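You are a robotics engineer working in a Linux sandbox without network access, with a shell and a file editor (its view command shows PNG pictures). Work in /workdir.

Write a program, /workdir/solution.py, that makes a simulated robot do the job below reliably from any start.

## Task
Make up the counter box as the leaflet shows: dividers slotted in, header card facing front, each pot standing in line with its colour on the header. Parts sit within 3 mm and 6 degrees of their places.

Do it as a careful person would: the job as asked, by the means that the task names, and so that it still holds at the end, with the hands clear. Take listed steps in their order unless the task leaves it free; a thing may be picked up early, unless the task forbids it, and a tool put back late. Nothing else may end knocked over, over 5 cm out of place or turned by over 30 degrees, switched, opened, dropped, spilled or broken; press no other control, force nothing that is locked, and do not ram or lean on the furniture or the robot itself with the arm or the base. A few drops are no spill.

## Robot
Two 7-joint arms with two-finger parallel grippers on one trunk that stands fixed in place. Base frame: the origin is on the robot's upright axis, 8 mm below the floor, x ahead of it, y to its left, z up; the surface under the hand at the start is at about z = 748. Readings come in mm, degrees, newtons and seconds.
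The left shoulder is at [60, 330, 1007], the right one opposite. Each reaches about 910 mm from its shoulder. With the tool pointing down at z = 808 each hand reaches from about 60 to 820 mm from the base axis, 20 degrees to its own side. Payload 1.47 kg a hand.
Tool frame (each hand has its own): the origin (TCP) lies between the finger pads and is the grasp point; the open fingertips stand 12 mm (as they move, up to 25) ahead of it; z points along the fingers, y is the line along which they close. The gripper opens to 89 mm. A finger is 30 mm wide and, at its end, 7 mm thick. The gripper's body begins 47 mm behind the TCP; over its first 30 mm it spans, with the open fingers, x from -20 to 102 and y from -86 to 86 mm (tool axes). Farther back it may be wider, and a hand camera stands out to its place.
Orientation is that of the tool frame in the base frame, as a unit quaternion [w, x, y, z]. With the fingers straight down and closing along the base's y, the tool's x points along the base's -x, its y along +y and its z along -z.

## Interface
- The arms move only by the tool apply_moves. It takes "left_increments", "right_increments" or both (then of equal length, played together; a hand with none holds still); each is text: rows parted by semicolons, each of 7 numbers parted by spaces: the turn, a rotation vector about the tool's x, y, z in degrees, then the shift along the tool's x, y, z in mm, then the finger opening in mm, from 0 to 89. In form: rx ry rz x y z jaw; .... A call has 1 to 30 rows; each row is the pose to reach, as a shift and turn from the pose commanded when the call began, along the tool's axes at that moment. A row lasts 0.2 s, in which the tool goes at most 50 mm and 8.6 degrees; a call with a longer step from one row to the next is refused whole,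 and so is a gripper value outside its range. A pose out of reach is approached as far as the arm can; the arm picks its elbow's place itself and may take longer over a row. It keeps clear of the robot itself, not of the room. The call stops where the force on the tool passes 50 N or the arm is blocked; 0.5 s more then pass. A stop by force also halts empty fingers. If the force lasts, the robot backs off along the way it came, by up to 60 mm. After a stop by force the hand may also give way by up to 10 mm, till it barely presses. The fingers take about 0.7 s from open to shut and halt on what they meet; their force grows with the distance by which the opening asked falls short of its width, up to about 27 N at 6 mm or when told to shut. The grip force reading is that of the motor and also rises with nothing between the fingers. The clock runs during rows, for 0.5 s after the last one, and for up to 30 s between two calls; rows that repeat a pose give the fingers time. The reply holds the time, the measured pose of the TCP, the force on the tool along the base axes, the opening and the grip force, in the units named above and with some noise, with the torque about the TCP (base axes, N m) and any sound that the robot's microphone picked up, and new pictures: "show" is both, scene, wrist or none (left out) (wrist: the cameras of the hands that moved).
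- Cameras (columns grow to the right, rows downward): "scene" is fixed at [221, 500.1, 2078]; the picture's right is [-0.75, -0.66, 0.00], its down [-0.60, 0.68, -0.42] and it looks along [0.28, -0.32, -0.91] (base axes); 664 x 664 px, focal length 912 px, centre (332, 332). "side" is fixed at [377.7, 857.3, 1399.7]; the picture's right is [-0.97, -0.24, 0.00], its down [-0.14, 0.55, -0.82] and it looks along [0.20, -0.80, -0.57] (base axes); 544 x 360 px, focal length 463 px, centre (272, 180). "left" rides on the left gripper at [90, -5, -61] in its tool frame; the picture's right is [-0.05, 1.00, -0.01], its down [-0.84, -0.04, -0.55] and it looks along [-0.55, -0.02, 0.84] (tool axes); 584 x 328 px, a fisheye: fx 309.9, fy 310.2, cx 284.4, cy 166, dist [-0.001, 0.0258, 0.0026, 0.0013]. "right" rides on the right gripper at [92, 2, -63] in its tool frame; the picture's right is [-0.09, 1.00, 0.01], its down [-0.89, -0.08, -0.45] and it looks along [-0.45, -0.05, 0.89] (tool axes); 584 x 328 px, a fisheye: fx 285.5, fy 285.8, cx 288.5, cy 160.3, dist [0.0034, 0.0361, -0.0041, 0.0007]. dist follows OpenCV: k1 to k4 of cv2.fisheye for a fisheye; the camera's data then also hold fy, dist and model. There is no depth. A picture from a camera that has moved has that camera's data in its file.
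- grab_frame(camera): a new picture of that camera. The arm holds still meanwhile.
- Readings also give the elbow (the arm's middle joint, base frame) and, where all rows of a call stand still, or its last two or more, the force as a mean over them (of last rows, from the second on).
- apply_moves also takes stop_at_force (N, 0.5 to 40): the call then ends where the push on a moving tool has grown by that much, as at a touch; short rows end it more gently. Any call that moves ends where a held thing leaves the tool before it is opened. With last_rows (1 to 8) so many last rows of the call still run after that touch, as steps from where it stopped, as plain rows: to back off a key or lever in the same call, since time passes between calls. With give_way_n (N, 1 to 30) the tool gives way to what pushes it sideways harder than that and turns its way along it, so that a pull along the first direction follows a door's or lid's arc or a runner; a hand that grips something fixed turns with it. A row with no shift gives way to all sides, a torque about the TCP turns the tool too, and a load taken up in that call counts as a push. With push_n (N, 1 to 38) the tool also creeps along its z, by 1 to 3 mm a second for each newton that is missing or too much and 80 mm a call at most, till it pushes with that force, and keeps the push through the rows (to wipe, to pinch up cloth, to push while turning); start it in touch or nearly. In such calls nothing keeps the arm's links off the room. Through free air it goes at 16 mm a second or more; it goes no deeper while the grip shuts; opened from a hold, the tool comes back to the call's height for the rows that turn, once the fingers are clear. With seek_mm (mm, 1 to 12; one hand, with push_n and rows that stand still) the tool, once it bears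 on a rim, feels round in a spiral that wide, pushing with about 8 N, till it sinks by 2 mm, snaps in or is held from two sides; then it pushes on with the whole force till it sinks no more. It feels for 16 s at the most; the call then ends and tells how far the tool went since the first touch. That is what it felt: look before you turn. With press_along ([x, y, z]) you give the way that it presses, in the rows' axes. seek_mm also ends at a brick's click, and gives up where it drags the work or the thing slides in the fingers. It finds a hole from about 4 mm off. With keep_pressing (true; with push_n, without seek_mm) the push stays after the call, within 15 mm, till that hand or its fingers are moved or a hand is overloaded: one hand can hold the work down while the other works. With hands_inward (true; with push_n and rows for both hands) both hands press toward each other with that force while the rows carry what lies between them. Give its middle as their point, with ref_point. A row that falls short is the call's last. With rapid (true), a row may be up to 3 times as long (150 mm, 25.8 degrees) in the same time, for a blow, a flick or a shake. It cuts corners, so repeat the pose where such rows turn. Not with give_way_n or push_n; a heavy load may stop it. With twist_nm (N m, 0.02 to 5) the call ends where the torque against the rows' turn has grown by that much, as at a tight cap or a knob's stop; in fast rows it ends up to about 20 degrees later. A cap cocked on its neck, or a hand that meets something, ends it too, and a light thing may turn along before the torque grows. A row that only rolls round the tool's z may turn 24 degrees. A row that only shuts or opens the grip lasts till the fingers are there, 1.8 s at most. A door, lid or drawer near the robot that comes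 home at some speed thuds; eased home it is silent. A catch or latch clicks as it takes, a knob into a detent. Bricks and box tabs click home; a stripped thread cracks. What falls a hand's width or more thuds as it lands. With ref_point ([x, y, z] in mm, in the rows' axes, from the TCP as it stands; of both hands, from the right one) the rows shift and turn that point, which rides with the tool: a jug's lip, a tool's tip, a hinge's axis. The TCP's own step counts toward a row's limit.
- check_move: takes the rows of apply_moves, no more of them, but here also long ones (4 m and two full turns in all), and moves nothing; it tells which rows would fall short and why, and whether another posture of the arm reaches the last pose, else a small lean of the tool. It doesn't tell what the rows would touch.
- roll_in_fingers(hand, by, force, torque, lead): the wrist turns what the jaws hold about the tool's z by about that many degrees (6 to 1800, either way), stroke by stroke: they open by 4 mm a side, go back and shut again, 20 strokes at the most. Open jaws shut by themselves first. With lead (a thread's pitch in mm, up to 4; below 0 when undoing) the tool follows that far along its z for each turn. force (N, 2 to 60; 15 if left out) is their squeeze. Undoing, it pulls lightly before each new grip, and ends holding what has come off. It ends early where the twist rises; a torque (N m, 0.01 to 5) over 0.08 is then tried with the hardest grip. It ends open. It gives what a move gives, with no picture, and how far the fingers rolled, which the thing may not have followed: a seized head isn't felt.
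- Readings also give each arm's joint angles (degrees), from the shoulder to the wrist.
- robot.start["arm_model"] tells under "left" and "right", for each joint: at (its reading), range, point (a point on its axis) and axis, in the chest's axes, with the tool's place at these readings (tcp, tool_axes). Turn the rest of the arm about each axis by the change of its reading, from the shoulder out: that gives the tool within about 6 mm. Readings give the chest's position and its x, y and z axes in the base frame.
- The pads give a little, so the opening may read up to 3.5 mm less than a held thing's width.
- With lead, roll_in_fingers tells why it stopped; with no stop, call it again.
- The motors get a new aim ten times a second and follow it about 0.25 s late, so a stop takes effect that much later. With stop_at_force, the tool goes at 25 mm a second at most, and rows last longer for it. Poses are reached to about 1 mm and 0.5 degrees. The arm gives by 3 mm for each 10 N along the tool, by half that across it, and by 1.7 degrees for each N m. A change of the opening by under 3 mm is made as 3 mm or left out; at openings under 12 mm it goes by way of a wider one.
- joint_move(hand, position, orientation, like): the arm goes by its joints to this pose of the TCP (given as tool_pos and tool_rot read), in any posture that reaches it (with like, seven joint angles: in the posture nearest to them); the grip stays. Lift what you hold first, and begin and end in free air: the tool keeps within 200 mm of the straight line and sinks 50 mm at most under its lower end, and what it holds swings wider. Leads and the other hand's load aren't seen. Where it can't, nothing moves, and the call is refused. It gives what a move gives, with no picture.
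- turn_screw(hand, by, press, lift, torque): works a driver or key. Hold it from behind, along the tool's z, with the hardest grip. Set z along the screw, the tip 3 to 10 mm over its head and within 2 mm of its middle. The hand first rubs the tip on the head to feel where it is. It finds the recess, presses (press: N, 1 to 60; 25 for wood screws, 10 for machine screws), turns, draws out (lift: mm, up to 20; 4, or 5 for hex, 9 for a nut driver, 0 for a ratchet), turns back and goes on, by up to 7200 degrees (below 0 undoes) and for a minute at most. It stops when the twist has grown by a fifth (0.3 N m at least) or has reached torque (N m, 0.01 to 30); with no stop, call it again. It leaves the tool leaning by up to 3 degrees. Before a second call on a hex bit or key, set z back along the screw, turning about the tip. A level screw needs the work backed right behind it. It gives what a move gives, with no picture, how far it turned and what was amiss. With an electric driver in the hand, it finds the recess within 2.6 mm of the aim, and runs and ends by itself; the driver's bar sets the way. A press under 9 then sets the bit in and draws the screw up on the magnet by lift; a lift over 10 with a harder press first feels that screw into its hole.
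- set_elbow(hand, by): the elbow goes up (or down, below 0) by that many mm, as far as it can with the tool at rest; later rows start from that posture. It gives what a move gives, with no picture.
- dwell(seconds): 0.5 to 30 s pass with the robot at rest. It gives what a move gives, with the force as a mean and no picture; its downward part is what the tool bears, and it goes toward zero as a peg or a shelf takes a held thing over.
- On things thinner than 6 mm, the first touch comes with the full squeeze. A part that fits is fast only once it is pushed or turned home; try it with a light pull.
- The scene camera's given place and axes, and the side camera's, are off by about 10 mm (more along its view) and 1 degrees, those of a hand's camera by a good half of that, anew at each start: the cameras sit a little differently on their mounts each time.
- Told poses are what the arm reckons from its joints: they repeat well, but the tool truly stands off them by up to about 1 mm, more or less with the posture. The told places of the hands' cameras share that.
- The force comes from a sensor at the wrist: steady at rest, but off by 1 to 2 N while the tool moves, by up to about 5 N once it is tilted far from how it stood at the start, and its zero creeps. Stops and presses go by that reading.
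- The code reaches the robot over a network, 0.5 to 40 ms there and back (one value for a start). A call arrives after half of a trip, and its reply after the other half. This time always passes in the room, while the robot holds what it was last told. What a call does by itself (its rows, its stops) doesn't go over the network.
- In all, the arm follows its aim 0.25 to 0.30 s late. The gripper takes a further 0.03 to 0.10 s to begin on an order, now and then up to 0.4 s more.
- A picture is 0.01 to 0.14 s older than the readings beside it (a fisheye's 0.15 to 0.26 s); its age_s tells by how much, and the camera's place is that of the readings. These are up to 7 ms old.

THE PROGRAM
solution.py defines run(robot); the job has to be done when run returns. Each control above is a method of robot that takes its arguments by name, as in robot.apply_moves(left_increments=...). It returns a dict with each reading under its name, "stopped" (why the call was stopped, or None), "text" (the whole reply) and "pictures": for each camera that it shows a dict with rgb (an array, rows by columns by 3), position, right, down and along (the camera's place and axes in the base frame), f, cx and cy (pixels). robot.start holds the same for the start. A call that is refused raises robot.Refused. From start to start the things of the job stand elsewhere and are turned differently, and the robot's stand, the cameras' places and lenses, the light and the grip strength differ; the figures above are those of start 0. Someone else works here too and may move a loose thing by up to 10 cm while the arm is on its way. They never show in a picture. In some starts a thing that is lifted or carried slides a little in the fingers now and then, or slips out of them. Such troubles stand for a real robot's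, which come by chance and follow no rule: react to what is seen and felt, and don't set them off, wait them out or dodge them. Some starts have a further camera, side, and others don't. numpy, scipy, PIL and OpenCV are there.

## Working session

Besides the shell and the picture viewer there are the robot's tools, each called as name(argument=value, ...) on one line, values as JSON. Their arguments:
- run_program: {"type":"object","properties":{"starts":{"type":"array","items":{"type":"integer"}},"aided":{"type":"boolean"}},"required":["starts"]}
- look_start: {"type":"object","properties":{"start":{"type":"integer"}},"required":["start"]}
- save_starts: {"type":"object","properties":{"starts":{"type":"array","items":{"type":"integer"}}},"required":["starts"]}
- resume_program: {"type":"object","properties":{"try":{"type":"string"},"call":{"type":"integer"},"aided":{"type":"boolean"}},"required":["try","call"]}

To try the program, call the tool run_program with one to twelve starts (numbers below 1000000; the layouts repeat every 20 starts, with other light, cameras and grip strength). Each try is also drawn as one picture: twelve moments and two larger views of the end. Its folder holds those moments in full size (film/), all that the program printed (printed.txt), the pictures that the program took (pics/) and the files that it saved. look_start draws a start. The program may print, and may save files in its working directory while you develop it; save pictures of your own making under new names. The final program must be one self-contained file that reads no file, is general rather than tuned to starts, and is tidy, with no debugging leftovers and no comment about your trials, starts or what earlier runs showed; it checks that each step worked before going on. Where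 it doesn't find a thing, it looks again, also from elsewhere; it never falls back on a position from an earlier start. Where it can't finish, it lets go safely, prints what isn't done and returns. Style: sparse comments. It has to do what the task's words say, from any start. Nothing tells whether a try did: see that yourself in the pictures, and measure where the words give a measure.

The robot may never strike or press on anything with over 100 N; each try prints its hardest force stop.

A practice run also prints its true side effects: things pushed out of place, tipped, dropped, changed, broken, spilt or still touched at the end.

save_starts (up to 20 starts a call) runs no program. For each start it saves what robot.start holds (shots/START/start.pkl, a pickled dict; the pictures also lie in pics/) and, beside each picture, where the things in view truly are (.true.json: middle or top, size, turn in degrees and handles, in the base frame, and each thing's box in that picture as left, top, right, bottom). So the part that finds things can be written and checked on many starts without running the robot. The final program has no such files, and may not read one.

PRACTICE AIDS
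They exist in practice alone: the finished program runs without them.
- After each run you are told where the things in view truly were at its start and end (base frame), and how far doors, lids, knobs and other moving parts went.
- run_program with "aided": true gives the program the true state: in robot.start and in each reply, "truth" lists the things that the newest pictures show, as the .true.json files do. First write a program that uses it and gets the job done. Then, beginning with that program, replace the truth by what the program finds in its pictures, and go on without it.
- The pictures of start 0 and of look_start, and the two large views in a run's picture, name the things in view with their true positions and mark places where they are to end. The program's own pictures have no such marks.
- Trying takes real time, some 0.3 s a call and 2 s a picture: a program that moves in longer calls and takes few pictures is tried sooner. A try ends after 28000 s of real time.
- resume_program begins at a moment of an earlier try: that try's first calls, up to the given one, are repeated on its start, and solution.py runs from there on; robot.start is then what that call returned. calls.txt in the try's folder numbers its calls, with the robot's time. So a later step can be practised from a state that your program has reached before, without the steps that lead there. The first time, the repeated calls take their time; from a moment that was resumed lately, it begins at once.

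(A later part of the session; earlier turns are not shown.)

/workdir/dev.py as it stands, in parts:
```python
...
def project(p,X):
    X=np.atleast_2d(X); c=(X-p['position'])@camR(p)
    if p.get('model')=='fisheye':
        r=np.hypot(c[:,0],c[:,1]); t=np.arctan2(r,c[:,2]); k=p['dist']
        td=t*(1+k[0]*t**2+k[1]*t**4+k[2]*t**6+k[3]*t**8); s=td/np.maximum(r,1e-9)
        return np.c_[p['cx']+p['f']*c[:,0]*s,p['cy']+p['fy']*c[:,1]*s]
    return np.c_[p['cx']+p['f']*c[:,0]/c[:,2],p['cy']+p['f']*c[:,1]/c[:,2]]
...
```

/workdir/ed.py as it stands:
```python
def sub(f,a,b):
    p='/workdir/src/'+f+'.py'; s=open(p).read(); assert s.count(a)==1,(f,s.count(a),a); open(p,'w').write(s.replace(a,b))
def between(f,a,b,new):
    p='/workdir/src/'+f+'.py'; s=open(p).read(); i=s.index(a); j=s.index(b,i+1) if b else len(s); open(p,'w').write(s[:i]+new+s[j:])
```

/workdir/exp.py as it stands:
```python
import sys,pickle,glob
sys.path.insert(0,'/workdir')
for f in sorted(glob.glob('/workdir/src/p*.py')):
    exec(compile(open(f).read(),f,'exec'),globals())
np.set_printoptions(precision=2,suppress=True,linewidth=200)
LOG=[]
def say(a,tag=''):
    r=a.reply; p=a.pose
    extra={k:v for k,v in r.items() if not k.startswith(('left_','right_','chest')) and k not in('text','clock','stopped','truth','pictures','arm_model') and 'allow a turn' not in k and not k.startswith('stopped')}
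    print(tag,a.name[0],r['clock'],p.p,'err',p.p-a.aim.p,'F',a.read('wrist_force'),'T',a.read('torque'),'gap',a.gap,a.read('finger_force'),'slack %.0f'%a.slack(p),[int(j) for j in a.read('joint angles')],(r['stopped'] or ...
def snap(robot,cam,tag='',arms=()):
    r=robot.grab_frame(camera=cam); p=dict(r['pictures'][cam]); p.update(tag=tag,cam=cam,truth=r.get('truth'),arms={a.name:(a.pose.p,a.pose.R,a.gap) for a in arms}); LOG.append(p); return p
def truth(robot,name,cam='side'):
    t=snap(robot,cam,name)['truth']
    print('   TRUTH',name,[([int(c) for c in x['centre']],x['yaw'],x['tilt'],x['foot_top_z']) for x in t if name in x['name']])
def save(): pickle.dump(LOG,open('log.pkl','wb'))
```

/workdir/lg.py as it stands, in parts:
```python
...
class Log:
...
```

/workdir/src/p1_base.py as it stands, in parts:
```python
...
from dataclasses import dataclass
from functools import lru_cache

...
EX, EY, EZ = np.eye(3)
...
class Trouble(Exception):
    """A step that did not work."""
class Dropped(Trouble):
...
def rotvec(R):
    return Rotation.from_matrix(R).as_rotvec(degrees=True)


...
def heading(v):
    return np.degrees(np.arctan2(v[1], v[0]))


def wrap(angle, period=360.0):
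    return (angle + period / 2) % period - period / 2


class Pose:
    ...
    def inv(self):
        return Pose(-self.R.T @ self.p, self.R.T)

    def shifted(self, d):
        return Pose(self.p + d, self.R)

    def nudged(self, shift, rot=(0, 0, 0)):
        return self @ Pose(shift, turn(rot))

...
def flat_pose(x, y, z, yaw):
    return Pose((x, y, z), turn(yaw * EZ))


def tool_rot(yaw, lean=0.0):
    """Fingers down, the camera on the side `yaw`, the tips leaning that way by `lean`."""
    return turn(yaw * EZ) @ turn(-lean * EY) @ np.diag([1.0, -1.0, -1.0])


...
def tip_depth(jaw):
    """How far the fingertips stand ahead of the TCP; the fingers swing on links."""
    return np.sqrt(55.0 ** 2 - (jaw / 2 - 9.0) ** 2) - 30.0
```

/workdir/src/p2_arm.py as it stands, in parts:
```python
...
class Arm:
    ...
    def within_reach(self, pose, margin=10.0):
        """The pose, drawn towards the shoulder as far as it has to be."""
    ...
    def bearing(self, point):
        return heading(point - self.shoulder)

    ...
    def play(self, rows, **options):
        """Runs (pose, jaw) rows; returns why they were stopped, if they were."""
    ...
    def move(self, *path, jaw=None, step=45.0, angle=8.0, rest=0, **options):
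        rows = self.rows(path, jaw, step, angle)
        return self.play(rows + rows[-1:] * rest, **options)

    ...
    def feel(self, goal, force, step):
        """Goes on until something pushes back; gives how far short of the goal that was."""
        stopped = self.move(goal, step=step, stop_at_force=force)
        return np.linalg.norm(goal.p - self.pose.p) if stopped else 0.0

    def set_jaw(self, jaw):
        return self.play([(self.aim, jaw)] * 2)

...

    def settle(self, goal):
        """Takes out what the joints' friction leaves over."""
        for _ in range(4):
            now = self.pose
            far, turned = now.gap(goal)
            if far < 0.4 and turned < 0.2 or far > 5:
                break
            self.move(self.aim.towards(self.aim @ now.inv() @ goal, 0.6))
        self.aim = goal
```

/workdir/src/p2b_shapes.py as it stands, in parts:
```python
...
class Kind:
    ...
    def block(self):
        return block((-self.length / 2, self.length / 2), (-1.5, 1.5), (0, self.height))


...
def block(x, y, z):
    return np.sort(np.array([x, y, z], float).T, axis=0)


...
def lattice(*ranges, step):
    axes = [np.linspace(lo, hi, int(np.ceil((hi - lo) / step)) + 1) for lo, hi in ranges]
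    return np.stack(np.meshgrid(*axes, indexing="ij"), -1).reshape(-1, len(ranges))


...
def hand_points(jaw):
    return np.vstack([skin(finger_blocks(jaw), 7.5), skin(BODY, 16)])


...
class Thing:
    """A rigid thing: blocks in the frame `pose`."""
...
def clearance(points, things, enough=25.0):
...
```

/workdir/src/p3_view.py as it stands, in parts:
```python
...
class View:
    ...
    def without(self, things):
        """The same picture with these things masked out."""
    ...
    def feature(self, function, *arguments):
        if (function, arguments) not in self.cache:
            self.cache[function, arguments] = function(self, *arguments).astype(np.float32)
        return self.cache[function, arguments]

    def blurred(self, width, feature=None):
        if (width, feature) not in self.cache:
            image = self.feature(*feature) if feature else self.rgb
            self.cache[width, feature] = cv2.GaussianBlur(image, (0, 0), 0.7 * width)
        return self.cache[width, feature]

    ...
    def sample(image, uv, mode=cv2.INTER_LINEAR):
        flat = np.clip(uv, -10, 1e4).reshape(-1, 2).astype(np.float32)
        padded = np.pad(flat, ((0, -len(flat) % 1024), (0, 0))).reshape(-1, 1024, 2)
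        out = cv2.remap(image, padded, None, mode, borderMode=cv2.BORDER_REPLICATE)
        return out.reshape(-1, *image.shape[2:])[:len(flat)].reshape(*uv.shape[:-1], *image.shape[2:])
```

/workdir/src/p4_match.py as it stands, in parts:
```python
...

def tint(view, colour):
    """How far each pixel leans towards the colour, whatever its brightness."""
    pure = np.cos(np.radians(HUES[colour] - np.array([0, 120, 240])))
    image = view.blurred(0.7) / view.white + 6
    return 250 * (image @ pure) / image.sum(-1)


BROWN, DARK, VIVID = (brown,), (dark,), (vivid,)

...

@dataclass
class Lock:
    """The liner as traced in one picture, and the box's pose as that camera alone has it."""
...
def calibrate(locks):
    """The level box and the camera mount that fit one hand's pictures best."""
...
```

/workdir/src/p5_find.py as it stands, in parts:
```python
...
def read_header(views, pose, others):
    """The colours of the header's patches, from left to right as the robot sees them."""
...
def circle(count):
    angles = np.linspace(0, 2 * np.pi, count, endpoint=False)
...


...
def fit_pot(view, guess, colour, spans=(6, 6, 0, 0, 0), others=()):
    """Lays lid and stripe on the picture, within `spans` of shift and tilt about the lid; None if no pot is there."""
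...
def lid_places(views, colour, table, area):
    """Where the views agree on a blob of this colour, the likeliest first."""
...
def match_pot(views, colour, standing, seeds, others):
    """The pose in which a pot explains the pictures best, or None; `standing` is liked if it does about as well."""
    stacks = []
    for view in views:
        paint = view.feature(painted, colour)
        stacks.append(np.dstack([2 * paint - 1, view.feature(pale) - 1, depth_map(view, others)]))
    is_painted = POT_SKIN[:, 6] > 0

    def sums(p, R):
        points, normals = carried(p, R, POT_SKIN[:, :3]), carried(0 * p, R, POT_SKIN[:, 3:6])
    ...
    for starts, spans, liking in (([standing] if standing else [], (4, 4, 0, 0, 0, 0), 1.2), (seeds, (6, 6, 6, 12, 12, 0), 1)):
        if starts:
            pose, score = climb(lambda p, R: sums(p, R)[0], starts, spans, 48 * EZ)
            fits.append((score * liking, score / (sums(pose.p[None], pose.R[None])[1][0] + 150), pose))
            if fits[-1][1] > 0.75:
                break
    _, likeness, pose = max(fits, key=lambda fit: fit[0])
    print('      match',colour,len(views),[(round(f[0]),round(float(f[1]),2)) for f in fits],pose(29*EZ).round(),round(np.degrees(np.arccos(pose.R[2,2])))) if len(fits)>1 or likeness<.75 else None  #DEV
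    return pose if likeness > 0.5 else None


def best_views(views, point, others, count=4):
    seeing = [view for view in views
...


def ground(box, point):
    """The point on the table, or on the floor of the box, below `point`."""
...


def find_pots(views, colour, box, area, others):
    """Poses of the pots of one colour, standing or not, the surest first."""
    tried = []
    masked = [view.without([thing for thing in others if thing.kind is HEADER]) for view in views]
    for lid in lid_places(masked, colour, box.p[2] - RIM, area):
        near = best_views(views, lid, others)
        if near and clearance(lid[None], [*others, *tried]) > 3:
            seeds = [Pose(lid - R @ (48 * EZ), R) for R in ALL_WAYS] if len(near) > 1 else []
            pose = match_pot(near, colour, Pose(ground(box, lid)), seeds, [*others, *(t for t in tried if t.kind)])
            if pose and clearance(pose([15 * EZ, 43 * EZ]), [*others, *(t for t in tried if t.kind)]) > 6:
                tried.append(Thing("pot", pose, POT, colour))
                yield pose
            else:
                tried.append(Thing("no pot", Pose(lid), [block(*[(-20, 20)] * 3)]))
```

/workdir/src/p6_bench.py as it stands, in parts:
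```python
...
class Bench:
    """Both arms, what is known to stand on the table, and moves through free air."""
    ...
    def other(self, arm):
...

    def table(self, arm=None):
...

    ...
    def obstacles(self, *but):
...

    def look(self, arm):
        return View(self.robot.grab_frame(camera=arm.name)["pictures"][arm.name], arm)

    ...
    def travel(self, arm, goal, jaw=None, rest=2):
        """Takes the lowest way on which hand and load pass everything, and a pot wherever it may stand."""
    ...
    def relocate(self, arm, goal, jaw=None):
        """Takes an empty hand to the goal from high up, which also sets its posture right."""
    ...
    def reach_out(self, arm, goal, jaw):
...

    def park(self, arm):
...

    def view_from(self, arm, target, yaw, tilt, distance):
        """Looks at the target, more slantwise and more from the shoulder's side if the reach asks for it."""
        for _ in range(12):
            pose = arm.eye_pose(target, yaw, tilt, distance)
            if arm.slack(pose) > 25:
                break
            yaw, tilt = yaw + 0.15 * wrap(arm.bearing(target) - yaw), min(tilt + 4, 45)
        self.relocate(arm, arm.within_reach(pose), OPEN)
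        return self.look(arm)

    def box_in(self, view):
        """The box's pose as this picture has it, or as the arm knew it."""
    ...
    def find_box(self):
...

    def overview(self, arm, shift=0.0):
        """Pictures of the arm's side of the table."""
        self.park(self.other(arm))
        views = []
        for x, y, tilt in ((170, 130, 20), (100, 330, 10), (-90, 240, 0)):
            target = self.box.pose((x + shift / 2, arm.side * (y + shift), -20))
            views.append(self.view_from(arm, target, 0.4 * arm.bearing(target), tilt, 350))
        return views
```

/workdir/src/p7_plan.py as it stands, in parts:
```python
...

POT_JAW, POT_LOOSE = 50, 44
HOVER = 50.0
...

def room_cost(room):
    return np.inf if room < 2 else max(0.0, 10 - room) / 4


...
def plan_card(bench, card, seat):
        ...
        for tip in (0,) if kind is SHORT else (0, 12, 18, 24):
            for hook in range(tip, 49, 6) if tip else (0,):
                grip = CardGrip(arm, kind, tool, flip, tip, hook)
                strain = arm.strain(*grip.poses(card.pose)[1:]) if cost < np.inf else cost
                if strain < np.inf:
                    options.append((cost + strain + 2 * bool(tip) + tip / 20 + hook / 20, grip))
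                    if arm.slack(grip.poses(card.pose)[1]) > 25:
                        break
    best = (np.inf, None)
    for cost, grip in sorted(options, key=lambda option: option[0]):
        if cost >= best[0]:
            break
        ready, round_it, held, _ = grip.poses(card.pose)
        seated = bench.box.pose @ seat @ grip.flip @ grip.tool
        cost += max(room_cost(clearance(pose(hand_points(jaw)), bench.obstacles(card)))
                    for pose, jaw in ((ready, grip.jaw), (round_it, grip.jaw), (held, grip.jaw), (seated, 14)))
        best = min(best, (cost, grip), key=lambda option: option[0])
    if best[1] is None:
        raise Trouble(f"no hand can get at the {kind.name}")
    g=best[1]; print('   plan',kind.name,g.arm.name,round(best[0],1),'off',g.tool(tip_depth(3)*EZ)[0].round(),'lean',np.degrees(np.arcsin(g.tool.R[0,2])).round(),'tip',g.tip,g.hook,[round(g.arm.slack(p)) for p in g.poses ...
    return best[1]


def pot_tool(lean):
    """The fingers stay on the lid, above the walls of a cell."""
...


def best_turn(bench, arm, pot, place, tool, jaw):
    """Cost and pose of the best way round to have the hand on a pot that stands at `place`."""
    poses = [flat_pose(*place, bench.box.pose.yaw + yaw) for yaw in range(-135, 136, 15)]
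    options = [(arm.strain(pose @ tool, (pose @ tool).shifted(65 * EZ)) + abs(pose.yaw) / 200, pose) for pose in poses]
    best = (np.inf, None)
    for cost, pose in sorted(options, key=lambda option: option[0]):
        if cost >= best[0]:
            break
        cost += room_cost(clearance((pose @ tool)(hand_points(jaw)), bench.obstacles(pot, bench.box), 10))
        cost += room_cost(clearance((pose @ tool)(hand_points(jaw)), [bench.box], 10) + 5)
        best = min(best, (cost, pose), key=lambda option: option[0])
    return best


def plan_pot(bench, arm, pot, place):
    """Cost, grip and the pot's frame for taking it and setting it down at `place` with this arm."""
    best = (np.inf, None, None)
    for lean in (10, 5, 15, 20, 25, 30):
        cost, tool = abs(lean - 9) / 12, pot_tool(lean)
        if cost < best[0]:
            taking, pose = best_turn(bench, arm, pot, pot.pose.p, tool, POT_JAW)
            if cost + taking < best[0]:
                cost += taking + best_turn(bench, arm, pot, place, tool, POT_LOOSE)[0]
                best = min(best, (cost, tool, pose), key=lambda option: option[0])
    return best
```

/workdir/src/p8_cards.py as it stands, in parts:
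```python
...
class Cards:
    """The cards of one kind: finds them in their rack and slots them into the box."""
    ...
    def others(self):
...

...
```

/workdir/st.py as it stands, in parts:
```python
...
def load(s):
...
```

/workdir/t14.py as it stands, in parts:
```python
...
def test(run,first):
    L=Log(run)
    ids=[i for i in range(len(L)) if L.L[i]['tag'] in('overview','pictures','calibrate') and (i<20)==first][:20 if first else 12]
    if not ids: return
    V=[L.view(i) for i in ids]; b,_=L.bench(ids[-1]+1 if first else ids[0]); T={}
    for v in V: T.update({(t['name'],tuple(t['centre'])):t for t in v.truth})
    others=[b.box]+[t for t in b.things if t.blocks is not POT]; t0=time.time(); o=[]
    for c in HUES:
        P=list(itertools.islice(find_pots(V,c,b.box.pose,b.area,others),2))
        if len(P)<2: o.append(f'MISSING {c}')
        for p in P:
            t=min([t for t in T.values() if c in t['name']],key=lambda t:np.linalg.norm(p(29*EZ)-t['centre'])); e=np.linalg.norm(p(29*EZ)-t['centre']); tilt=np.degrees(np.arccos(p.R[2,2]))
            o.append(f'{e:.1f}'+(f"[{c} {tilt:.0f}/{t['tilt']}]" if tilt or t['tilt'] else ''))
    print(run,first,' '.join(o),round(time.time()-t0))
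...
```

```bash
cd /workdir; sed -i 's/^E={}/E={}\nimport os,exp\nK=float(os.environ.get("K",6))\ndef tint2(view,colour):\n    pure = np.cos(np.radians(HUES[colour] - np.array([0, 120, 240]))); image = view.blurred(0.7) \/ view.white + K\n    return (250+3*K) * (image @ pure) \/ image.sum(-1)\nexp.tint=tint2/' t15.py; K=40 python t15.py 014_start{5,6,7,8,11,13,14} > tmp/o1 & K=300 python t15.py 014_start{5,6,7,8,11,13,14} >tmp/o2; wait; cat tmp/o1 tmp/o2
```

```text
fail pictures slant 1 mean [0. 0.] sd [0. 0.] max 0.0
fail pictures slant gold 4 mean [0. 0.] sd [0. 0.] max 0.0
fail pictures steep gold 4 mean [0. 0.] sd [0. 0.] max 0.0
nolock put 2 mean [0. 0.] sd [0. 0.] max 0.0
pictures slant 83 mean [-0.39  0.13] sd [0.52 0.61] max 1.8
pictures slant gold 48 mean [-0.54 -0.05] sd [0.76 0.77] max 2.7
pictures steep 42 mean [ 0.06 -0.13] sd [0.52 0.56] max 1.4
pictures steep gold 22 mean [-0.11  0.71] sd [0.93 0.43] max 2.3
put 18 mean [0.11 0.26] sd [0.5  0.46] max 1.1
put gold 13 mean [0.05 0.1 ] sd [0.42 0.7 ] max 1.6
true placement 31 mean [ 0.17 -0.02] sd [0.74 0.69] max 2.2
fail pictures slant 1 mean [0. 0.] sd [0. 0.] max 0.0
fail pictures slant gold 4 mean [0. 0.] sd [0. 0.] max 0.0
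fail pictures steep gold 2 mean [0. 0.] sd [0. 0.] max 0.0
nolock put 2 mean [0. 0.] sd [0. 0.] max 0.0
pictures slant 83 mean [-0.43  0.15] sd [0.48 0.57] max 1.7
pictures slant gold 48 mean [-0.51 -0.06] sd [0.43 0.58] max 1.6
pictures steep 42 mean [-0.09 -0.17] sd [0.51 0.46] max 1.2
pictures steep gold 24 mean [-0.38  0.36] sd [0.48 0.47] max 1.7
put 18 mean [0.08 0.25] sd [0.48 0.45] max 1.0
put gold 13 mean [-0.03  0.08] sd [0.48 0.53] max 1.2
true placement 31 mean [ 0.17 -0.02] sd [0.74 0.69] max 2.2
```

```bash
cd /workdir; python - <<'E'
from ed import *
between('p4_match','def tint(','BROWN, DARK','''def tint(view, colour):
    """How far each pixel leans towards the colour."""
    return view.blurred(0.7) / view.white @ np.cos(np.radians(HUES[colour] - np.array([0, 120, 240])))


''')
sub('p5_find','''    return pose if likeness > 0.5 else None
''','''    return pose, likeness
''')
sub('p5_find','The pose in which a pot explains the pictures best, or None; `standing` is liked if it does about as well.','The pose in which a pot explains the pictures best, and how well; `standing` wins a close call.')
between('p5_find','def find_pots(',None,'''def find_pots(views, colour, box, area, others):
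    """The two pots of one colour, standing or not, as far as they are seen."""
    found, spent = {}, []
    masked = [view.without([thing for thing in others if thing.kind is HEADER]) for view in views]
    for lid in lid_places(masked, colour, box.p[2] - RIM, area):
        near, known = best_views(views, lid, others), [*others, *found]
        in_reach = np.hypot(lid[0] - 60, abs(lid[1]) - 330) < 880
        if near and in_reach and clearance(lid[None], known + spent) > 3:
            seeds = [Pose(lid - R @ (48 * EZ), R) for R in ALL_WAYS] if len(near) > 1 else []
            pose, likeness = match_pot(near, colour, Pose(ground(box, lid)), seeds, known)
            if likeness > 0.5 and clearance(pose([15 * EZ, 43 * EZ]), known) > 6:
                found[Thing(f"{colour} pot", pose, POT, colour)] = likeness
            else:
                spent.append(Thing("no pot", Pose(lid), [block(*[(-20, 20)] * 3)]))
        if sum(likeness > 0.72 for likeness in found.values()) == 2:
            break
    return sorted(found, key=found.get)[-2:]


def upturned_pot(views, place, others):
    """Whether a pot's pale bottom shows where a lid would be."""
    disc = np.vstack([r * circle(8) for r in (6, 13)]) + place + POT_HEIGHT * EZ
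    near = best_views(views, disc.mean(0), others)
    return len(near) > 1 and all(view.sample(view.feature(pale), view.project(disc)).mean() > 0.8 for view in near)
''')
sub('p7_plan','POT_JAW, POT_LOOSE = 50, 44','POT_JAW, POT_LOOSE, POT_WIDE = 50, 44, 58')
sub('p7_plan','''@dataclass
class CardGrip''','''def cheapest(options, extra):
    """The best of (cost, choice) options; `extra` tells the costs that are slow to work out."""
    best = (np.inf, None)
    for cost, choice in sorted(options, key=lambda option: option[0]):
        if cost >= best[0]:
            break
        best = min(best, (cost + extra(choice), choice), key=lambda option: option[0])
    return best


@dataclass
class CardGrip''')
between('p7_plan','''    best = (np.inf, None)
    for cost, grip in sorted''','''    if best[1] is None:
        raise Trouble(f"no hand can get at the {kind''','''
    def crowding(grip):
        seated = bench.box.pose @ seat @ grip.flip @ grip.tool
        return max(bench.crowding(grip.poses(card.pose)[:3], grip.jaw, card), bench.crowding([seated], 14, card))

    best = cheapest(options, crowding)
''')
between('p7_plan','def room_cost','def cheapest','')
sub('p6_bench','''    def look(self''','''    def crowding(self, poses, jaw, *but, spare=0.0):
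        """Grows as the hand comes near other things at these poses; without bound where it would touch them."""
        room = min(clearance(pose(hand_points(jaw)), self.obstacles(*but), 10) for pose in poses) + spare
        return np.inf if room < 2 else max(0.0, 10 - room) / 4

    def bare_spots(self, thing, radius):
        """Free places on the table in front of the box and beside it."""
        spots = self.box.pose(lattice((-180, 20), (-300, 300), (-RIM, -RIM), step=50))
        things = self.obstacles(thing)[1:]
        return [spot for spot in spots if spot[0] > 420 and clearance(spot + 10 * EZ[None], things, radius) >= radius]

    def look(self''')
between('p7_plan','def best_turn(',None,'''def best_turn(bench, arm, pot, place, tool, jaw):
    """Cost and pose of the best way round to have the hand on a pot that stands at `place`."""
    def crowding(pose):
        over_rim = clearance((pose @ tool)(hand_points(jaw)), [bench.box], 5)
        return bench.crowding([pose @ tool], jaw, pot, bench.box) + (np.inf if over_rim < 0 else (5 - over_rim) / 4)

    poses = [flat_pose(*place, bench.box.pose.yaw + yaw) for yaw in range(-135, 136, 15)]
    return cheapest([(arm.strain(pose @ tool, (pose @ tool).shifted(65 * EZ)) + abs(pose.yaw) / 200, pose)
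                     for pose in poses], crowding)


def plan_pot(bench, arm, pot, place, jaw):
    """Cost and grip for taking a standing pot and setting it down at `place` with this arm."""
    def both_ends(tool):
        taking = best_turn(bench, arm, pot, pot.pose.p, tool, jaw)[0]
        return taking if taking == np.inf else taking + best_turn(bench, arm, pot, place, tool, POT_LOOSE)[0]

    return cheapest([(abs(lean - 9) / 12, pot_tool(lean)) for lean in range(5, 31, 5)], both_ends)


def plan_rest(bench, arm, pot, tool):
    """Cost and pose for setting a pot on the table: standing if the grip allows, else with its lid to the robot."""
    slant = np.degrees(np.arctan2(tool.R[2, 0], -tool.R[2, 2]))
    leans = [(0, slant)] * int(abs(slant) < 64) + [(6, np.clip(slant - 90 * np.sign(slant), -35, 50))] * int(abs(slant) > 40)
    options = []
    for (cost, lean), yaw, spot in itertools.product(leans, range(-120, 121, 30), bench.bare_spots(pot, 55)):
        R = tool_rot(yaw, lean) @ tool.R.T
        upright = abs(R[2, 2])
        middle = spot + (POT_HEIGHT / 2 * upright + POT_RADIUS * np.sqrt(max(0, 1 - upright ** 2))) * EZ
        pose = Pose(middle - POT_HEIGHT / 2 * R[:, 2], R)
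        cost += bool(cost) * abs(wrap(heading(-R[:, 2]))) / 40 + abs(spot[1]) / 250 + np.linalg.norm(spot - pot.pose.p) / 400
        options.append((cost, pose))
    return cheapest(options, lambda pose: arm.strain(pose @ tool) + bench.crowding([pose @ tool], POT_WIDE, pot)
                    if arm.strain(pose @ tool) < np.inf else np.inf)


def plan_rescue(bench, pot):
    """Arm, grip and opening for picking up a pot in whatever pose; None if there is no way."""
    options, rests = [], {}
    for arm, spin, slant in itertools.product(bench.arms, range(0, 360, 15), range(-165, 166, 15)):
        R = tool_rot(spin, slant)
        down = -(pot.pose.R @ R)[2, 2]
        strain = arm.strain(pot.pose @ Pose(35 * EZ - 19 * R[:, 2], R)) if down > 0.55 else np.inf
        for along, depth, jaw in itertools.product((8, 18, 30, 42, 51), (9, 5, 1), (POT_WIDE, POT_LOOSE + 2)):
            if strain < np.inf:
                cost = (strain + 2 * (1 - down) + abs(along - 33) / 15 + (9 - depth) / 4 + (POT_WIDE - jaw) / 8
                        + 6 * (abs(slant) > 64))
                options.append((cost, (arm, Pose(along * EZ + (depth - tip_depth(37)) * R[:, 2], R), jaw, slant)))

    def extra(choice):
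        arm, tool, jaw, slant = choice
        poses = [(pot.pose @ tool).nudged(-back * EZ) for back in (0, 20, 45)]
        cost = bench.crowding(poses[:1], jaw, pot, spare=1.5)
        if cost == np.inf or bench.crowding(poses[1:], jaw, pot, spare=1.5) + arm.strain(*poses) == np.inf:
            return np.inf
        if (arm, slant) not in rests:
            rests[arm, slant] = plan_rest(bench, arm, pot, tool)[0] - 6 * (abs(slant) > 64)
        return cost + rests[arm, slant]

    cost, choice = cheapest(options, extra)
    if choice: print('   rescue plan',pot.name,pot.pose(29*EZ).round(),'axis',pot.pose.R[:,2],choice[0].name,round(cost,1),'slant',choice[3],'jaw',choice[2],'tips',choice[1](24*EZ).round(),'z',(pot.pose@choice[1]).R[:,2],'rest',round(rests[choice[0],choice[3]],1))  #DEV
    return choice and choice[:3]
''')
sub('p6_bench','''    def view_from(''','''    def grasp(self, arm, thing, tool, width):
        """Goes on from a pose that is ready for it, and backs off again if that fails."""
        goal, jaw = thing.pose @ tool, arm.jaw
        near = goal.nudged(-22 * EZ)
        arm.move(near, step=15, angle=4)
        short = arm.feel(goal, 6, 5)
        if short > 4 or not arm.grip(thing, thing.pose.inv() @ arm.aim, width):
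            arm.set_jaw(jaw)
            arm.move(near)
            raise Trouble(f"the fingers missed the {thing.name}")

    def set_down(self, arm, place, start, jaw):
        """Lowers the load from `start` above the place until it bears, and lets go."""
        def tool(height):
            return place.shifted(height * EZ) @ arm.hold.inv()

        arm.feel(tool(start), 6, 5)
        arm.settle(tool(start))
        if arm.feel(tool(4), 5, 5) > 4:
            arm.move(tool(start), step=10)
            raise Trouble(f"the {arm.load.name} met something on its way down")
        arm.feel(tool(-8), 4, 1.5)
        say(arm,f'   lowered {(arm.pose@arm.hold).p[2]-place.p[2]:.1f}')  #DEV
        arm.release(place, jaw)

    def view_from(''')
sub('p2_arm','''    def settle(''','''    def release(self, place, jaw, back=45.0):
        self.load.pose, self.load = place, None
        self.set_jaw(jaw)
        self.move(self.within_reach(self.aim.nudged(-back * EZ)), step=15, rest=2)

    def settle(''')
sub('p6_bench','''    def overview(''','''    def views_round(self, arm, target, distance=240):
        """Pictures of one place from three sides."""
        self.park(self.other(arm))
        return [self.view_from(arm, target, 0.6 * arm.bearing(target) + turned, tilt, distance)
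                for turned, tilt in ((-60, 28), (0, 0), (60, 28))]

    def overview(''')
E
cat > src/p9_pots.py <<'E'


# ---------------------------------------------------------------- pots

CELLS = {(column, row): np.array([row * ROW, (2 - column) * PITCH, -DEPTH]) for column in range(5) for row in (1, -1)}
NEAT = 1.6


class Pots:
    """Finds the pots and stands each in a cell of its colour."""

    def __init__(self, bench):
        self.bench, self.order = bench, None

    @property
    def all(self):
        return [thing for thing in self.bench.things if thing.blocks is POT]

    def missing(self):
        return [colour for colour in HUES if sum(pot.kind == colour for pot in self.all) < 2]

    def find(self, views):
        bench, box = self.bench, self.bench.box.pose
        bench.things = [thing for thing in bench.things if thing.blocks is not POT]
        for colour in HUES:
            bench.things += find_pots(views, colour, box, bench.area, bench.obstacles()[1:])
        for cell in CELLS.values():
            if (len(self.missing()) == 1 and self.is_free(cell)
                    and upturned_pot(views, box(cell), bench.obstacles()[1:])):
                colour = self.missing()[0]
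                bench.things.append(Thing(f"{colour} pot", box.nudged(cell + POT_HEIGHT * EZ, 180 * EX), POT, colour))

    def is_free(self, cell, *but):
        axis = self.bench.box.pose([cell + 25 * EZ, cell + 55 * EZ])
        return clearance(axis, [pot for pot in self.all if pot not in but]) > POT_RADIUS

    def stands(self, pot):
        return pot.pose.R[2, 2] > 0.98 and abs(pot.pose.p[2] - ground(self.bench.box.pose, pot.pose.p)[2]) < 6

    def cell_of(self, pot):
        """The cell that the pot is in or over, if any."""
        at = self.bench.box.pose.inv()(pot.pose(POT_HEIGHT / 2 * EZ))
        if np.all(np.abs(at[:2]) < LINER_OUT + 5):
            return min(CELLS, key=lambda key: np.linalg.norm(CELLS[key] - at))
        return None

    def is_home(self, pot):
        key = self.cell_of(pot)
        return key is not None and self.stands(pot) and self.order[key[0]] == pot.kind

    def plan(self, pots):
        """Arm, pot, cell and grip for the one that is easiest to deal with; None if there is no way."""
        bench, options = self.bench, []
        for arm, pot in itertools.product(bench.arms, pots):
            keys = [self.cell_of(pot)] if self.is_home(pot) else [(self.order.index(pot.kind), row) for row in (1, -1)]
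            key = next((key for key in keys if self.is_free(CELLS[key], pot)), None)
            if key:
                jaw = POT_LOOSE if self.cell_of(pot) else POT_JAW
                cost, tool = plan_pot(bench, arm, pot, bench.box.pose(CELLS[key]), jaw)
                options.append((cost + 1.5 * bool(arm.aside), (arm, pot, CELLS[key], tool, jaw)))
        return cheapest(options, lambda _: 0)[1]

    def take(self, arm, pot, tool, jaw):
        bench = self.bench
        _, pose = best_turn(bench, arm, pot, ground(arm.box, pot.pose.p), tool, jaw)
        if pose is None:
            raise Trouble(f"the hand cannot get at the {pot.name}")
        bench.park(bench.other(arm))
        bench.reach_out(arm, (pose @ tool).nudged(-35 * EZ), jaw)
        seen = fit_pot(bench.look(arm), pose, pot.kind, (12, 12, 0, 0, 0))
        print('      hover',seen and seen.p-pose.p)  #DEV
        if seen is None:
            raise Trouble(f"the {pot.name} is not where it was")
        pot.pose = Pose(seen.p, pose.R)
        bench.grasp(arm, pot, tool, 37)

    def put(self, arm, cell):
        """Stands the held pot in the cell; gives how far from its middle it is seen to be."""
        bench, pot = self.bench, arm.load
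        _, place = best_turn(bench, arm, pot, bench.box.pose(cell), arm.hold.inv(), POT_LOOSE)
        if place is None:
            raise Trouble(f"the hand cannot get at the cell for the {pot.name}")
        if self.cell_of(pot):
            arm.move(arm.aim.shifted((DEPTH + 5) * EZ), step=10)
        bench.travel(arm, Pose(arm.box(cell + (POT_HEIGHT + 10) * EZ), place.R) @ arm.hold.inv())
        view = bench.look(arm)
        pot.pose = arm.pose @ arm.hold
        seen = fit_pot(view, pot.pose, pot.kind, (10, 1, 9, 0, 14))
        if seen: d=pot.pose.inv()@seen; print('      in hand',d.p,rotvec(d.R))  #DEV
        else: print('      in hand: not seen')  #DEV
        if seen:
            arm.hold = arm.pose.inv() @ seen
        bench.set_down(arm, Pose(bench.box_in(view)(cell), place.R), DEPTH + 4, POT_LOOSE)
        return self.offset([bench.look(arm)], pot)

    def offset(self, views, pot, boxes=None):
        """How far the pot stands from the middle of its cell."""
        cell, offsets = CELLS[self.cell_of(pot)], []
        for view, box in zip(views, boxes or map(self.bench.box_in, views)):
            seen = fit_pot(view, box @ Pose(cell), pot.kind, (7, 7, 0, 0, 0), self.bench.obstacles(pot)[1:])
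            if seen:
                offsets.append(box.inv()(seen.p) - cell)
        print('      placed',pot.name,*offsets)  #DEV
        if not offsets:
            raise Trouble(f"the {pot.name} is not seen standing in its cell")
        pot.pose = Pose(self.bench.box.pose(cell + np.median(offsets, axis=0)))
        return np.linalg.norm(np.median(offsets, axis=0))

    def bring(self, pots):
        """Puts one of these standing pots in its cell; False if none can be taken there."""
        for attempt in range(3):
            plan = self.plan(pots)
            if plan is None:
                return attempt > 0
            arm, pot, cell, tool, jaw = plan
            print('  pot',arm.name,pot.name,cell[:2])  #DEV
            self.take(arm, pot, tool, jaw)
            if self.put(arm, cell) < NEAT:
                break
            pots = [pot]
        return True

    def look_closely(self, pot):
        bench, middle = self.bench, pot.pose(POT_HEIGHT / 2 * EZ)
        views = bench.views_round(bench.arms[int(middle[1] < 0)], middle, 210)
        lid = pot.pose(48 * EZ)
        seeds = [pot.pose] * 8 + [Pose(lid - R @ (48 * EZ), R) for R in ALL_WAYS]
        pot.pose, likeness = match_pot(views, pot.kind, Pose(ground(bench.box.pose, lid)), seeds, bench.obstacles(pot)[1:])
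        if likeness < 0.5:
            raise Trouble(f"the {pot.name} is not where it was")
        return views

    def rescue(self, pot):
        """Takes a pot from however it lies to a free spot on the table; False if there is no way."""
        bench, views = self.bench, self.look_closely(pot)
        plan = plan_rescue(bench, pot)
        if plan is None:
            return False
        arm, tool, jaw = plan
        bench.park(bench.other(arm))
        bench.relocate(arm, (pot.pose @ tool).nudged(-45 * EZ), jaw)
        views += [bench.look(arm)] * 2
        pose, likeness = match_pot(views, pot.kind, None, [pot.pose] * 4, bench.obstacles(pot)[1:])
        if likeness < 0.5 or np.linalg.norm((pose @ tool).p - (pot.pose @ tool).p) > 10:
            raise Trouble(f"the {pot.name} is not where it was")
        pot.pose = pose
        bench.grasp(arm, pot, tool, 36)
        arm.feel(arm.within_reach(arm.aim.shifted(40 * EZ)), 12, 5)
        self.rest(arm)
        return True

    def rest(self, arm):
        _, place = plan_rest(self.bench, arm, arm.load, arm.hold.inv())
        if place is None:
            raise Trouble(f"there is no room to set the {arm.load.name} down")
        self.bench.travel(arm, place.shifted(FREE_AIR * EZ) @ arm.hold.inv())
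        self.bench.set_down(arm, place, 15, POT_WIDE)

    def make_room(self, pot):
        """Moves the nearest neighbour that can be moved."""
        def distance(other):
            return np.linalg.norm(other.pose(30 * EZ) - pot.pose(30 * EZ))

        near = sorted((other for other in self.all if other is not pot and distance(other) < 100), key=distance)
        return any(self.rescue(other) for other in near)

    def advance(self):
        """One step on: fallen pots leave the box first, those on the table wait until there is room."""
        left = sorted((pot for pot in self.all if not self.is_home(pot)), key=lambda pot: -pot.pose(29 * EZ)[2])
        astray = [pot for pot in left if self.cell_of(pot) and not self.stands(pot)]
        if not astray and self.bring([pot for pot in left if self.stands(pot)]):
            return
        if not any(map(self.rescue, astray or left)) and not any(map(self.make_room, astray or left)):
            raise Trouble(f"no hand can get at the {(astray or left)[0].name}")

    def fill(self):
        bench = self.bench
        for _ in range(25):
            if not all(map(self.is_home, self.all)):
                self.advance()
        if self.missing() or not all(map(self.is_home, self.all)):
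            raise Trouble("not all pots are in the box")
        views = bench.views_round(bench.arms[int(bench.box.pose.p[1] < 0)], bench.box.pose.p, 250)
        boxes = [bench.box_in(view) for view in views]
        for pot in [pot for pot in self.all if self.offset(views, pot, boxes) > NEAT + 0.5]:
            if not self.bring([pot]):
                raise Trouble(f"the {pot.name} cannot be set straight")
E
cat > src/pz_main.py <<'E'


# ---------------------------------------------------------------- the job

class Job:
    def __init__(self, robot):
        self.bench = Bench(robot)
        self.header, self.short, self.long = self.cards = [Cards(self.bench, kind) for kind in (HEADER, SHORT, LONG)]
        self.pots = Pots(self.bench)

    def survey(self):
        """Finds everything that is loose, with more pictures from elsewhere if some of it does not show."""
        bench, views = self.bench, []
        for arm in sorted(bench.arms, key=lambda arm: bool(arm.aside)):
            views += bench.views_round(arm, bench.box.pose.p, 270) if arm.box else bench.calibrate(arm)
            views += bench.overview(arm)
        for shift in (90, -90, None):
            found = [not cards.waiting or cards.find(views) for cards in self.cards]
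            self.pots.find(views)
            if shift is None or all(found) and not self.pots.missing():
                break
            views += [view for arm in bench.arms for view in bench.overview(arm, shift)]
        if not all(cards.rack.pose for cards in self.cards):
            raise Trouble("not all cards were found")
        self.pots.order = self.pots.order or read_header(views, self.header.rack.pose, self.header.others())

    def free_hands(self):
        for arm in self.bench.arms:
            if arm.load and arm.load.blocks is POT:
                self.pots.rest(arm)

    def persist(self, step, tries):
        """After a mishap, takes stock and has another go."""
        for attempt in range(tries):
            try:
                if attempt:
                    self.free_hands()
                    if step != self.survey and not any(arm.load for arm in self.bench.arms):
                        self.survey()
                return step()
            except Trouble as trouble:
                print('TROUBLE',trouble)  #DEV
                if attempt == tries - 1:
                    raise

    def steps(self):
        yield "finding the box", self.bench.find_box, 1
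        yield "finding the parts", self.survey, 2
        yield "the long divider", partial(self.long.fit, flat_pose(0, 0, -DEPTH, 90)), 6
        for y in LONG.notches[::-1]:
            yield "a short divider", partial(self.short.fit, flat_pose(0, y, -DEPTH, 0)), 6
        yield "the pots", self.pots.fill, 10
        yield "the header card", partial(self.header.fit, flat_pose(CHANNEL, 0, -DEPTH, 90)), 6
        yield "the last check of the pots", self.pots.fill, 3

    def run(self):
        for name, step, tries in self.steps():
            self.persist(step, tries)
        for arm in self.bench.arms:
            self.bench.park(arm)


def run(robot):
    Job(robot).run()
E
sed -i 's/from functools import lru_cache/from functools import lru_cache, partial/' src/p1_base.py
cat > t16.py <<'E'
from lg import *
for run in sys.argv[1:]:
    L=Log(run); ids=[i for i in range(20,len(L)) if L.L[i]['tag'] in('overview','pictures')][:12]
    V=[L.view(i) for i in ids]; b,_=L.bench(ids[0]); P=Pots(b); P.order=list(HUES); t0=time.time()
    so=sys.stdout; sys.stdout=open('/dev/null','w'); P.find(V); sys.stdout=so
    print(run,len(P.all),sum(map(P.is_home,P.all)),round(time.time()-t0))
    for pot in P.all:
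        if not P.stands(pot):
            t0=time.time(); r=plan_rescue(b,pot); rest=r and plan_rest(b,r[0],pot,r[1])[1]; print('    ',pot.name,rest and (rest.p.round(),rest.R[:,2]),round(time.time()-t0,1),'s')
E
python t16.py 014_start{5,6,7} >tmp/o1 2>&1 & python t16.py 014_start{8,11,13} >tmp/o2 2>&1; wait; cat tmp/o1 tmp/o2
```

```text
014_start5 10 5 6
   rescue plan gold pot [486. 251. 767.] axis [ 0.52  0.85 -0.05] left 2.4 slant 60 jaw 58 tips [ 8.  0. 26.] z [-0.25 -0.48 -0.84] rest 1.0
     gold pot (array([445., 165., 747.]), array([ 0., -0.,  1.])) 0.7 s
   rescue plan blue pot [553.  26. 800.] axis [-0.69 -0.03  0.73] left 1.6 slant -30 jaw 58 tips [ 4. -0. 43.] z [ 0.23 -0.02 -0.97] rest 0.4
     blue pot (array([455.,  16., 747.]), array([ 0., -0.,  1.])) 1.2 s
014_start6 10 5 4
   rescue plan green pot [451.  36. 762.] axis [0.02 1.   0.04] right 1.4 slant 60 jaw 58 tips [ 8.  0. 26.] z [-0.02 -0.46 -0.89] rest 0.2
     green pot (array([426.,   3., 744.]), array([-0.,  0.,  1.])) 0.5 s
   rescue plan purple pot [ 606. -274.  794.] axis [-0.08 -0.75  0.65] right 3.0 slant -45 jaw 58 tips [ 5. -3. 45.] z [-0.09  0.09 -0.99] rest 0.9
     purple pot (array([422., -47., 744.]), array([0., 0., 1.])) 1.4 s
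014_start7 10 5 3
   rescue plan purple pot [ 670. -247.  760.] axis [0.86 0.51 0.06] right 8.9 slant 90 jaw 58 tips [ 9.  0. 30.] z [ 0.07 -0.01 -1.  ] rest 2.7
     purple pot (array([492., -35., 761.]), array([-0.5 ,  0.87, -0.  ])) 1.1 s
014_start8 10 5 4
   rescue plan blue pot [597. -20. 797.] axis [0.03 0.73 0.68] right 3.7 slant 45 jaw 58 tips [ 6. -2. 45.] z [ 0.23 -0.07 -0.97] rest 0.6
     blue pot (array([492.,  33., 748.]), array([0., 0., 1.])) 2.7 s
   rescue plan purple pot [ 571. -291.  766.] axis [ 0.82 -0.57  0.06] right 2.3 slant 60 jaw 58 tips [ 8.  0. 26.] z [-0.35  0.28 -0.89] rest 1.0
     purple pot (array([437., -12., 748.]), array([-0.,  0.,  1.])) 0.3 s
014_start11 9 4 7
   rescue plan green pot [654.  23. 830.] axis [-0.08  0.    1.  ] left 0.7 slant 0 jaw 58 tips [ 0.  0. 21.] z [ 0.08 -0.   -1.  ] rest 0.5
     green pot (array([502.,  -7., 737.]), array([0., 0., 1.])) 0.4 s
   rescue plan blue pot [619.  87. 786.] axis [-0.93  0.04 -0.36] left 12.4 slant -90 jaw 58 tips [ 1. -0.  8.] z [ 0.35 -0.18 -0.92] rest 0.6
     blue pot (array([481.,  -3., 756.]), array([-1.,  0., -0.])) 2.3 s
014_start13 10 3 3
     green pot None 1.6 s
```

```bash
cd /workdir; cat > x1.py <<'E'
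from devrun import *
import os
_glide=Arm.glide
CH=dict(p=lambda thing:0); rng=np.random.default_rng(0)
def glide(self,path,jaw=None,rest=0):
    """test rig: lets go of the load somewhere on the way"""
    if not self.load or len(path)<6 or rng.random()>=CH['p'](self.load): return _glide(self,path,jaw,rest)
    thing,self.load=self.load,None; n=int(rng.integers(3,len(path)+1))
    rows=self.rows(path[1:n:2]+[path[n-1]]); self.play(rows[:-1]+[(rows[-1][0],self.width+14)]*2); self.set_jaw(0)
    print('TEST drop',thing.name); raise Dropped(thing,self.pose@self.hold)
Arm.glide=glide
def seed(robot):
    global rng
    rng=np.random.default_rng(zlib.crc32(robot.start['pictures']['scene']['rgb'].tobytes()))
def main(robot):
    seed(robot); job=Job(robot); b=job.bench
    x=[t['centre'][0] for t in robot.start['truth'] if 'long' in t['name']][0]
    if x in(748,806,754,737):
        n=[0]
        def p(t):
            n[0]+=t.blocks is POT; return t.blocks is POT and n[0] in(3,7,11,15)
        CH['p']=p; return job.run()
    b.find_box(); job.survey()
    seats=[(job.long,flat_pose(0,0,-DEPTH,90))]+[(job.short,flat_pose(0,y,-DEPTH,0)) for y in LONG.notches[::-1]]
    k=int(rng.choice([0,0,1,2,3]))
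    for c,s in seats[:k]: c.fit(s)
    CH['p']=lambda t:1
    for c,s in seats[k:k+1+(k==0)]+[(job.header,flat_pose(CHANNEL,0,-DEPTH,90))]:
        try: c.fit(s)
        except Dropped as e:
            at=e.thing.pose.p*[1,1,0]+(b.table()+25)*EZ; a=b.arms[int(at[1]<0)]; print('DROPPED',e.thing.name,len(LOG),at)
            b.views_round(a,at,300); b.views_round(b.other(a),at,300); b.things.remove(e.thing)
E
python -c "import x1"
```

```text
(no output)
```

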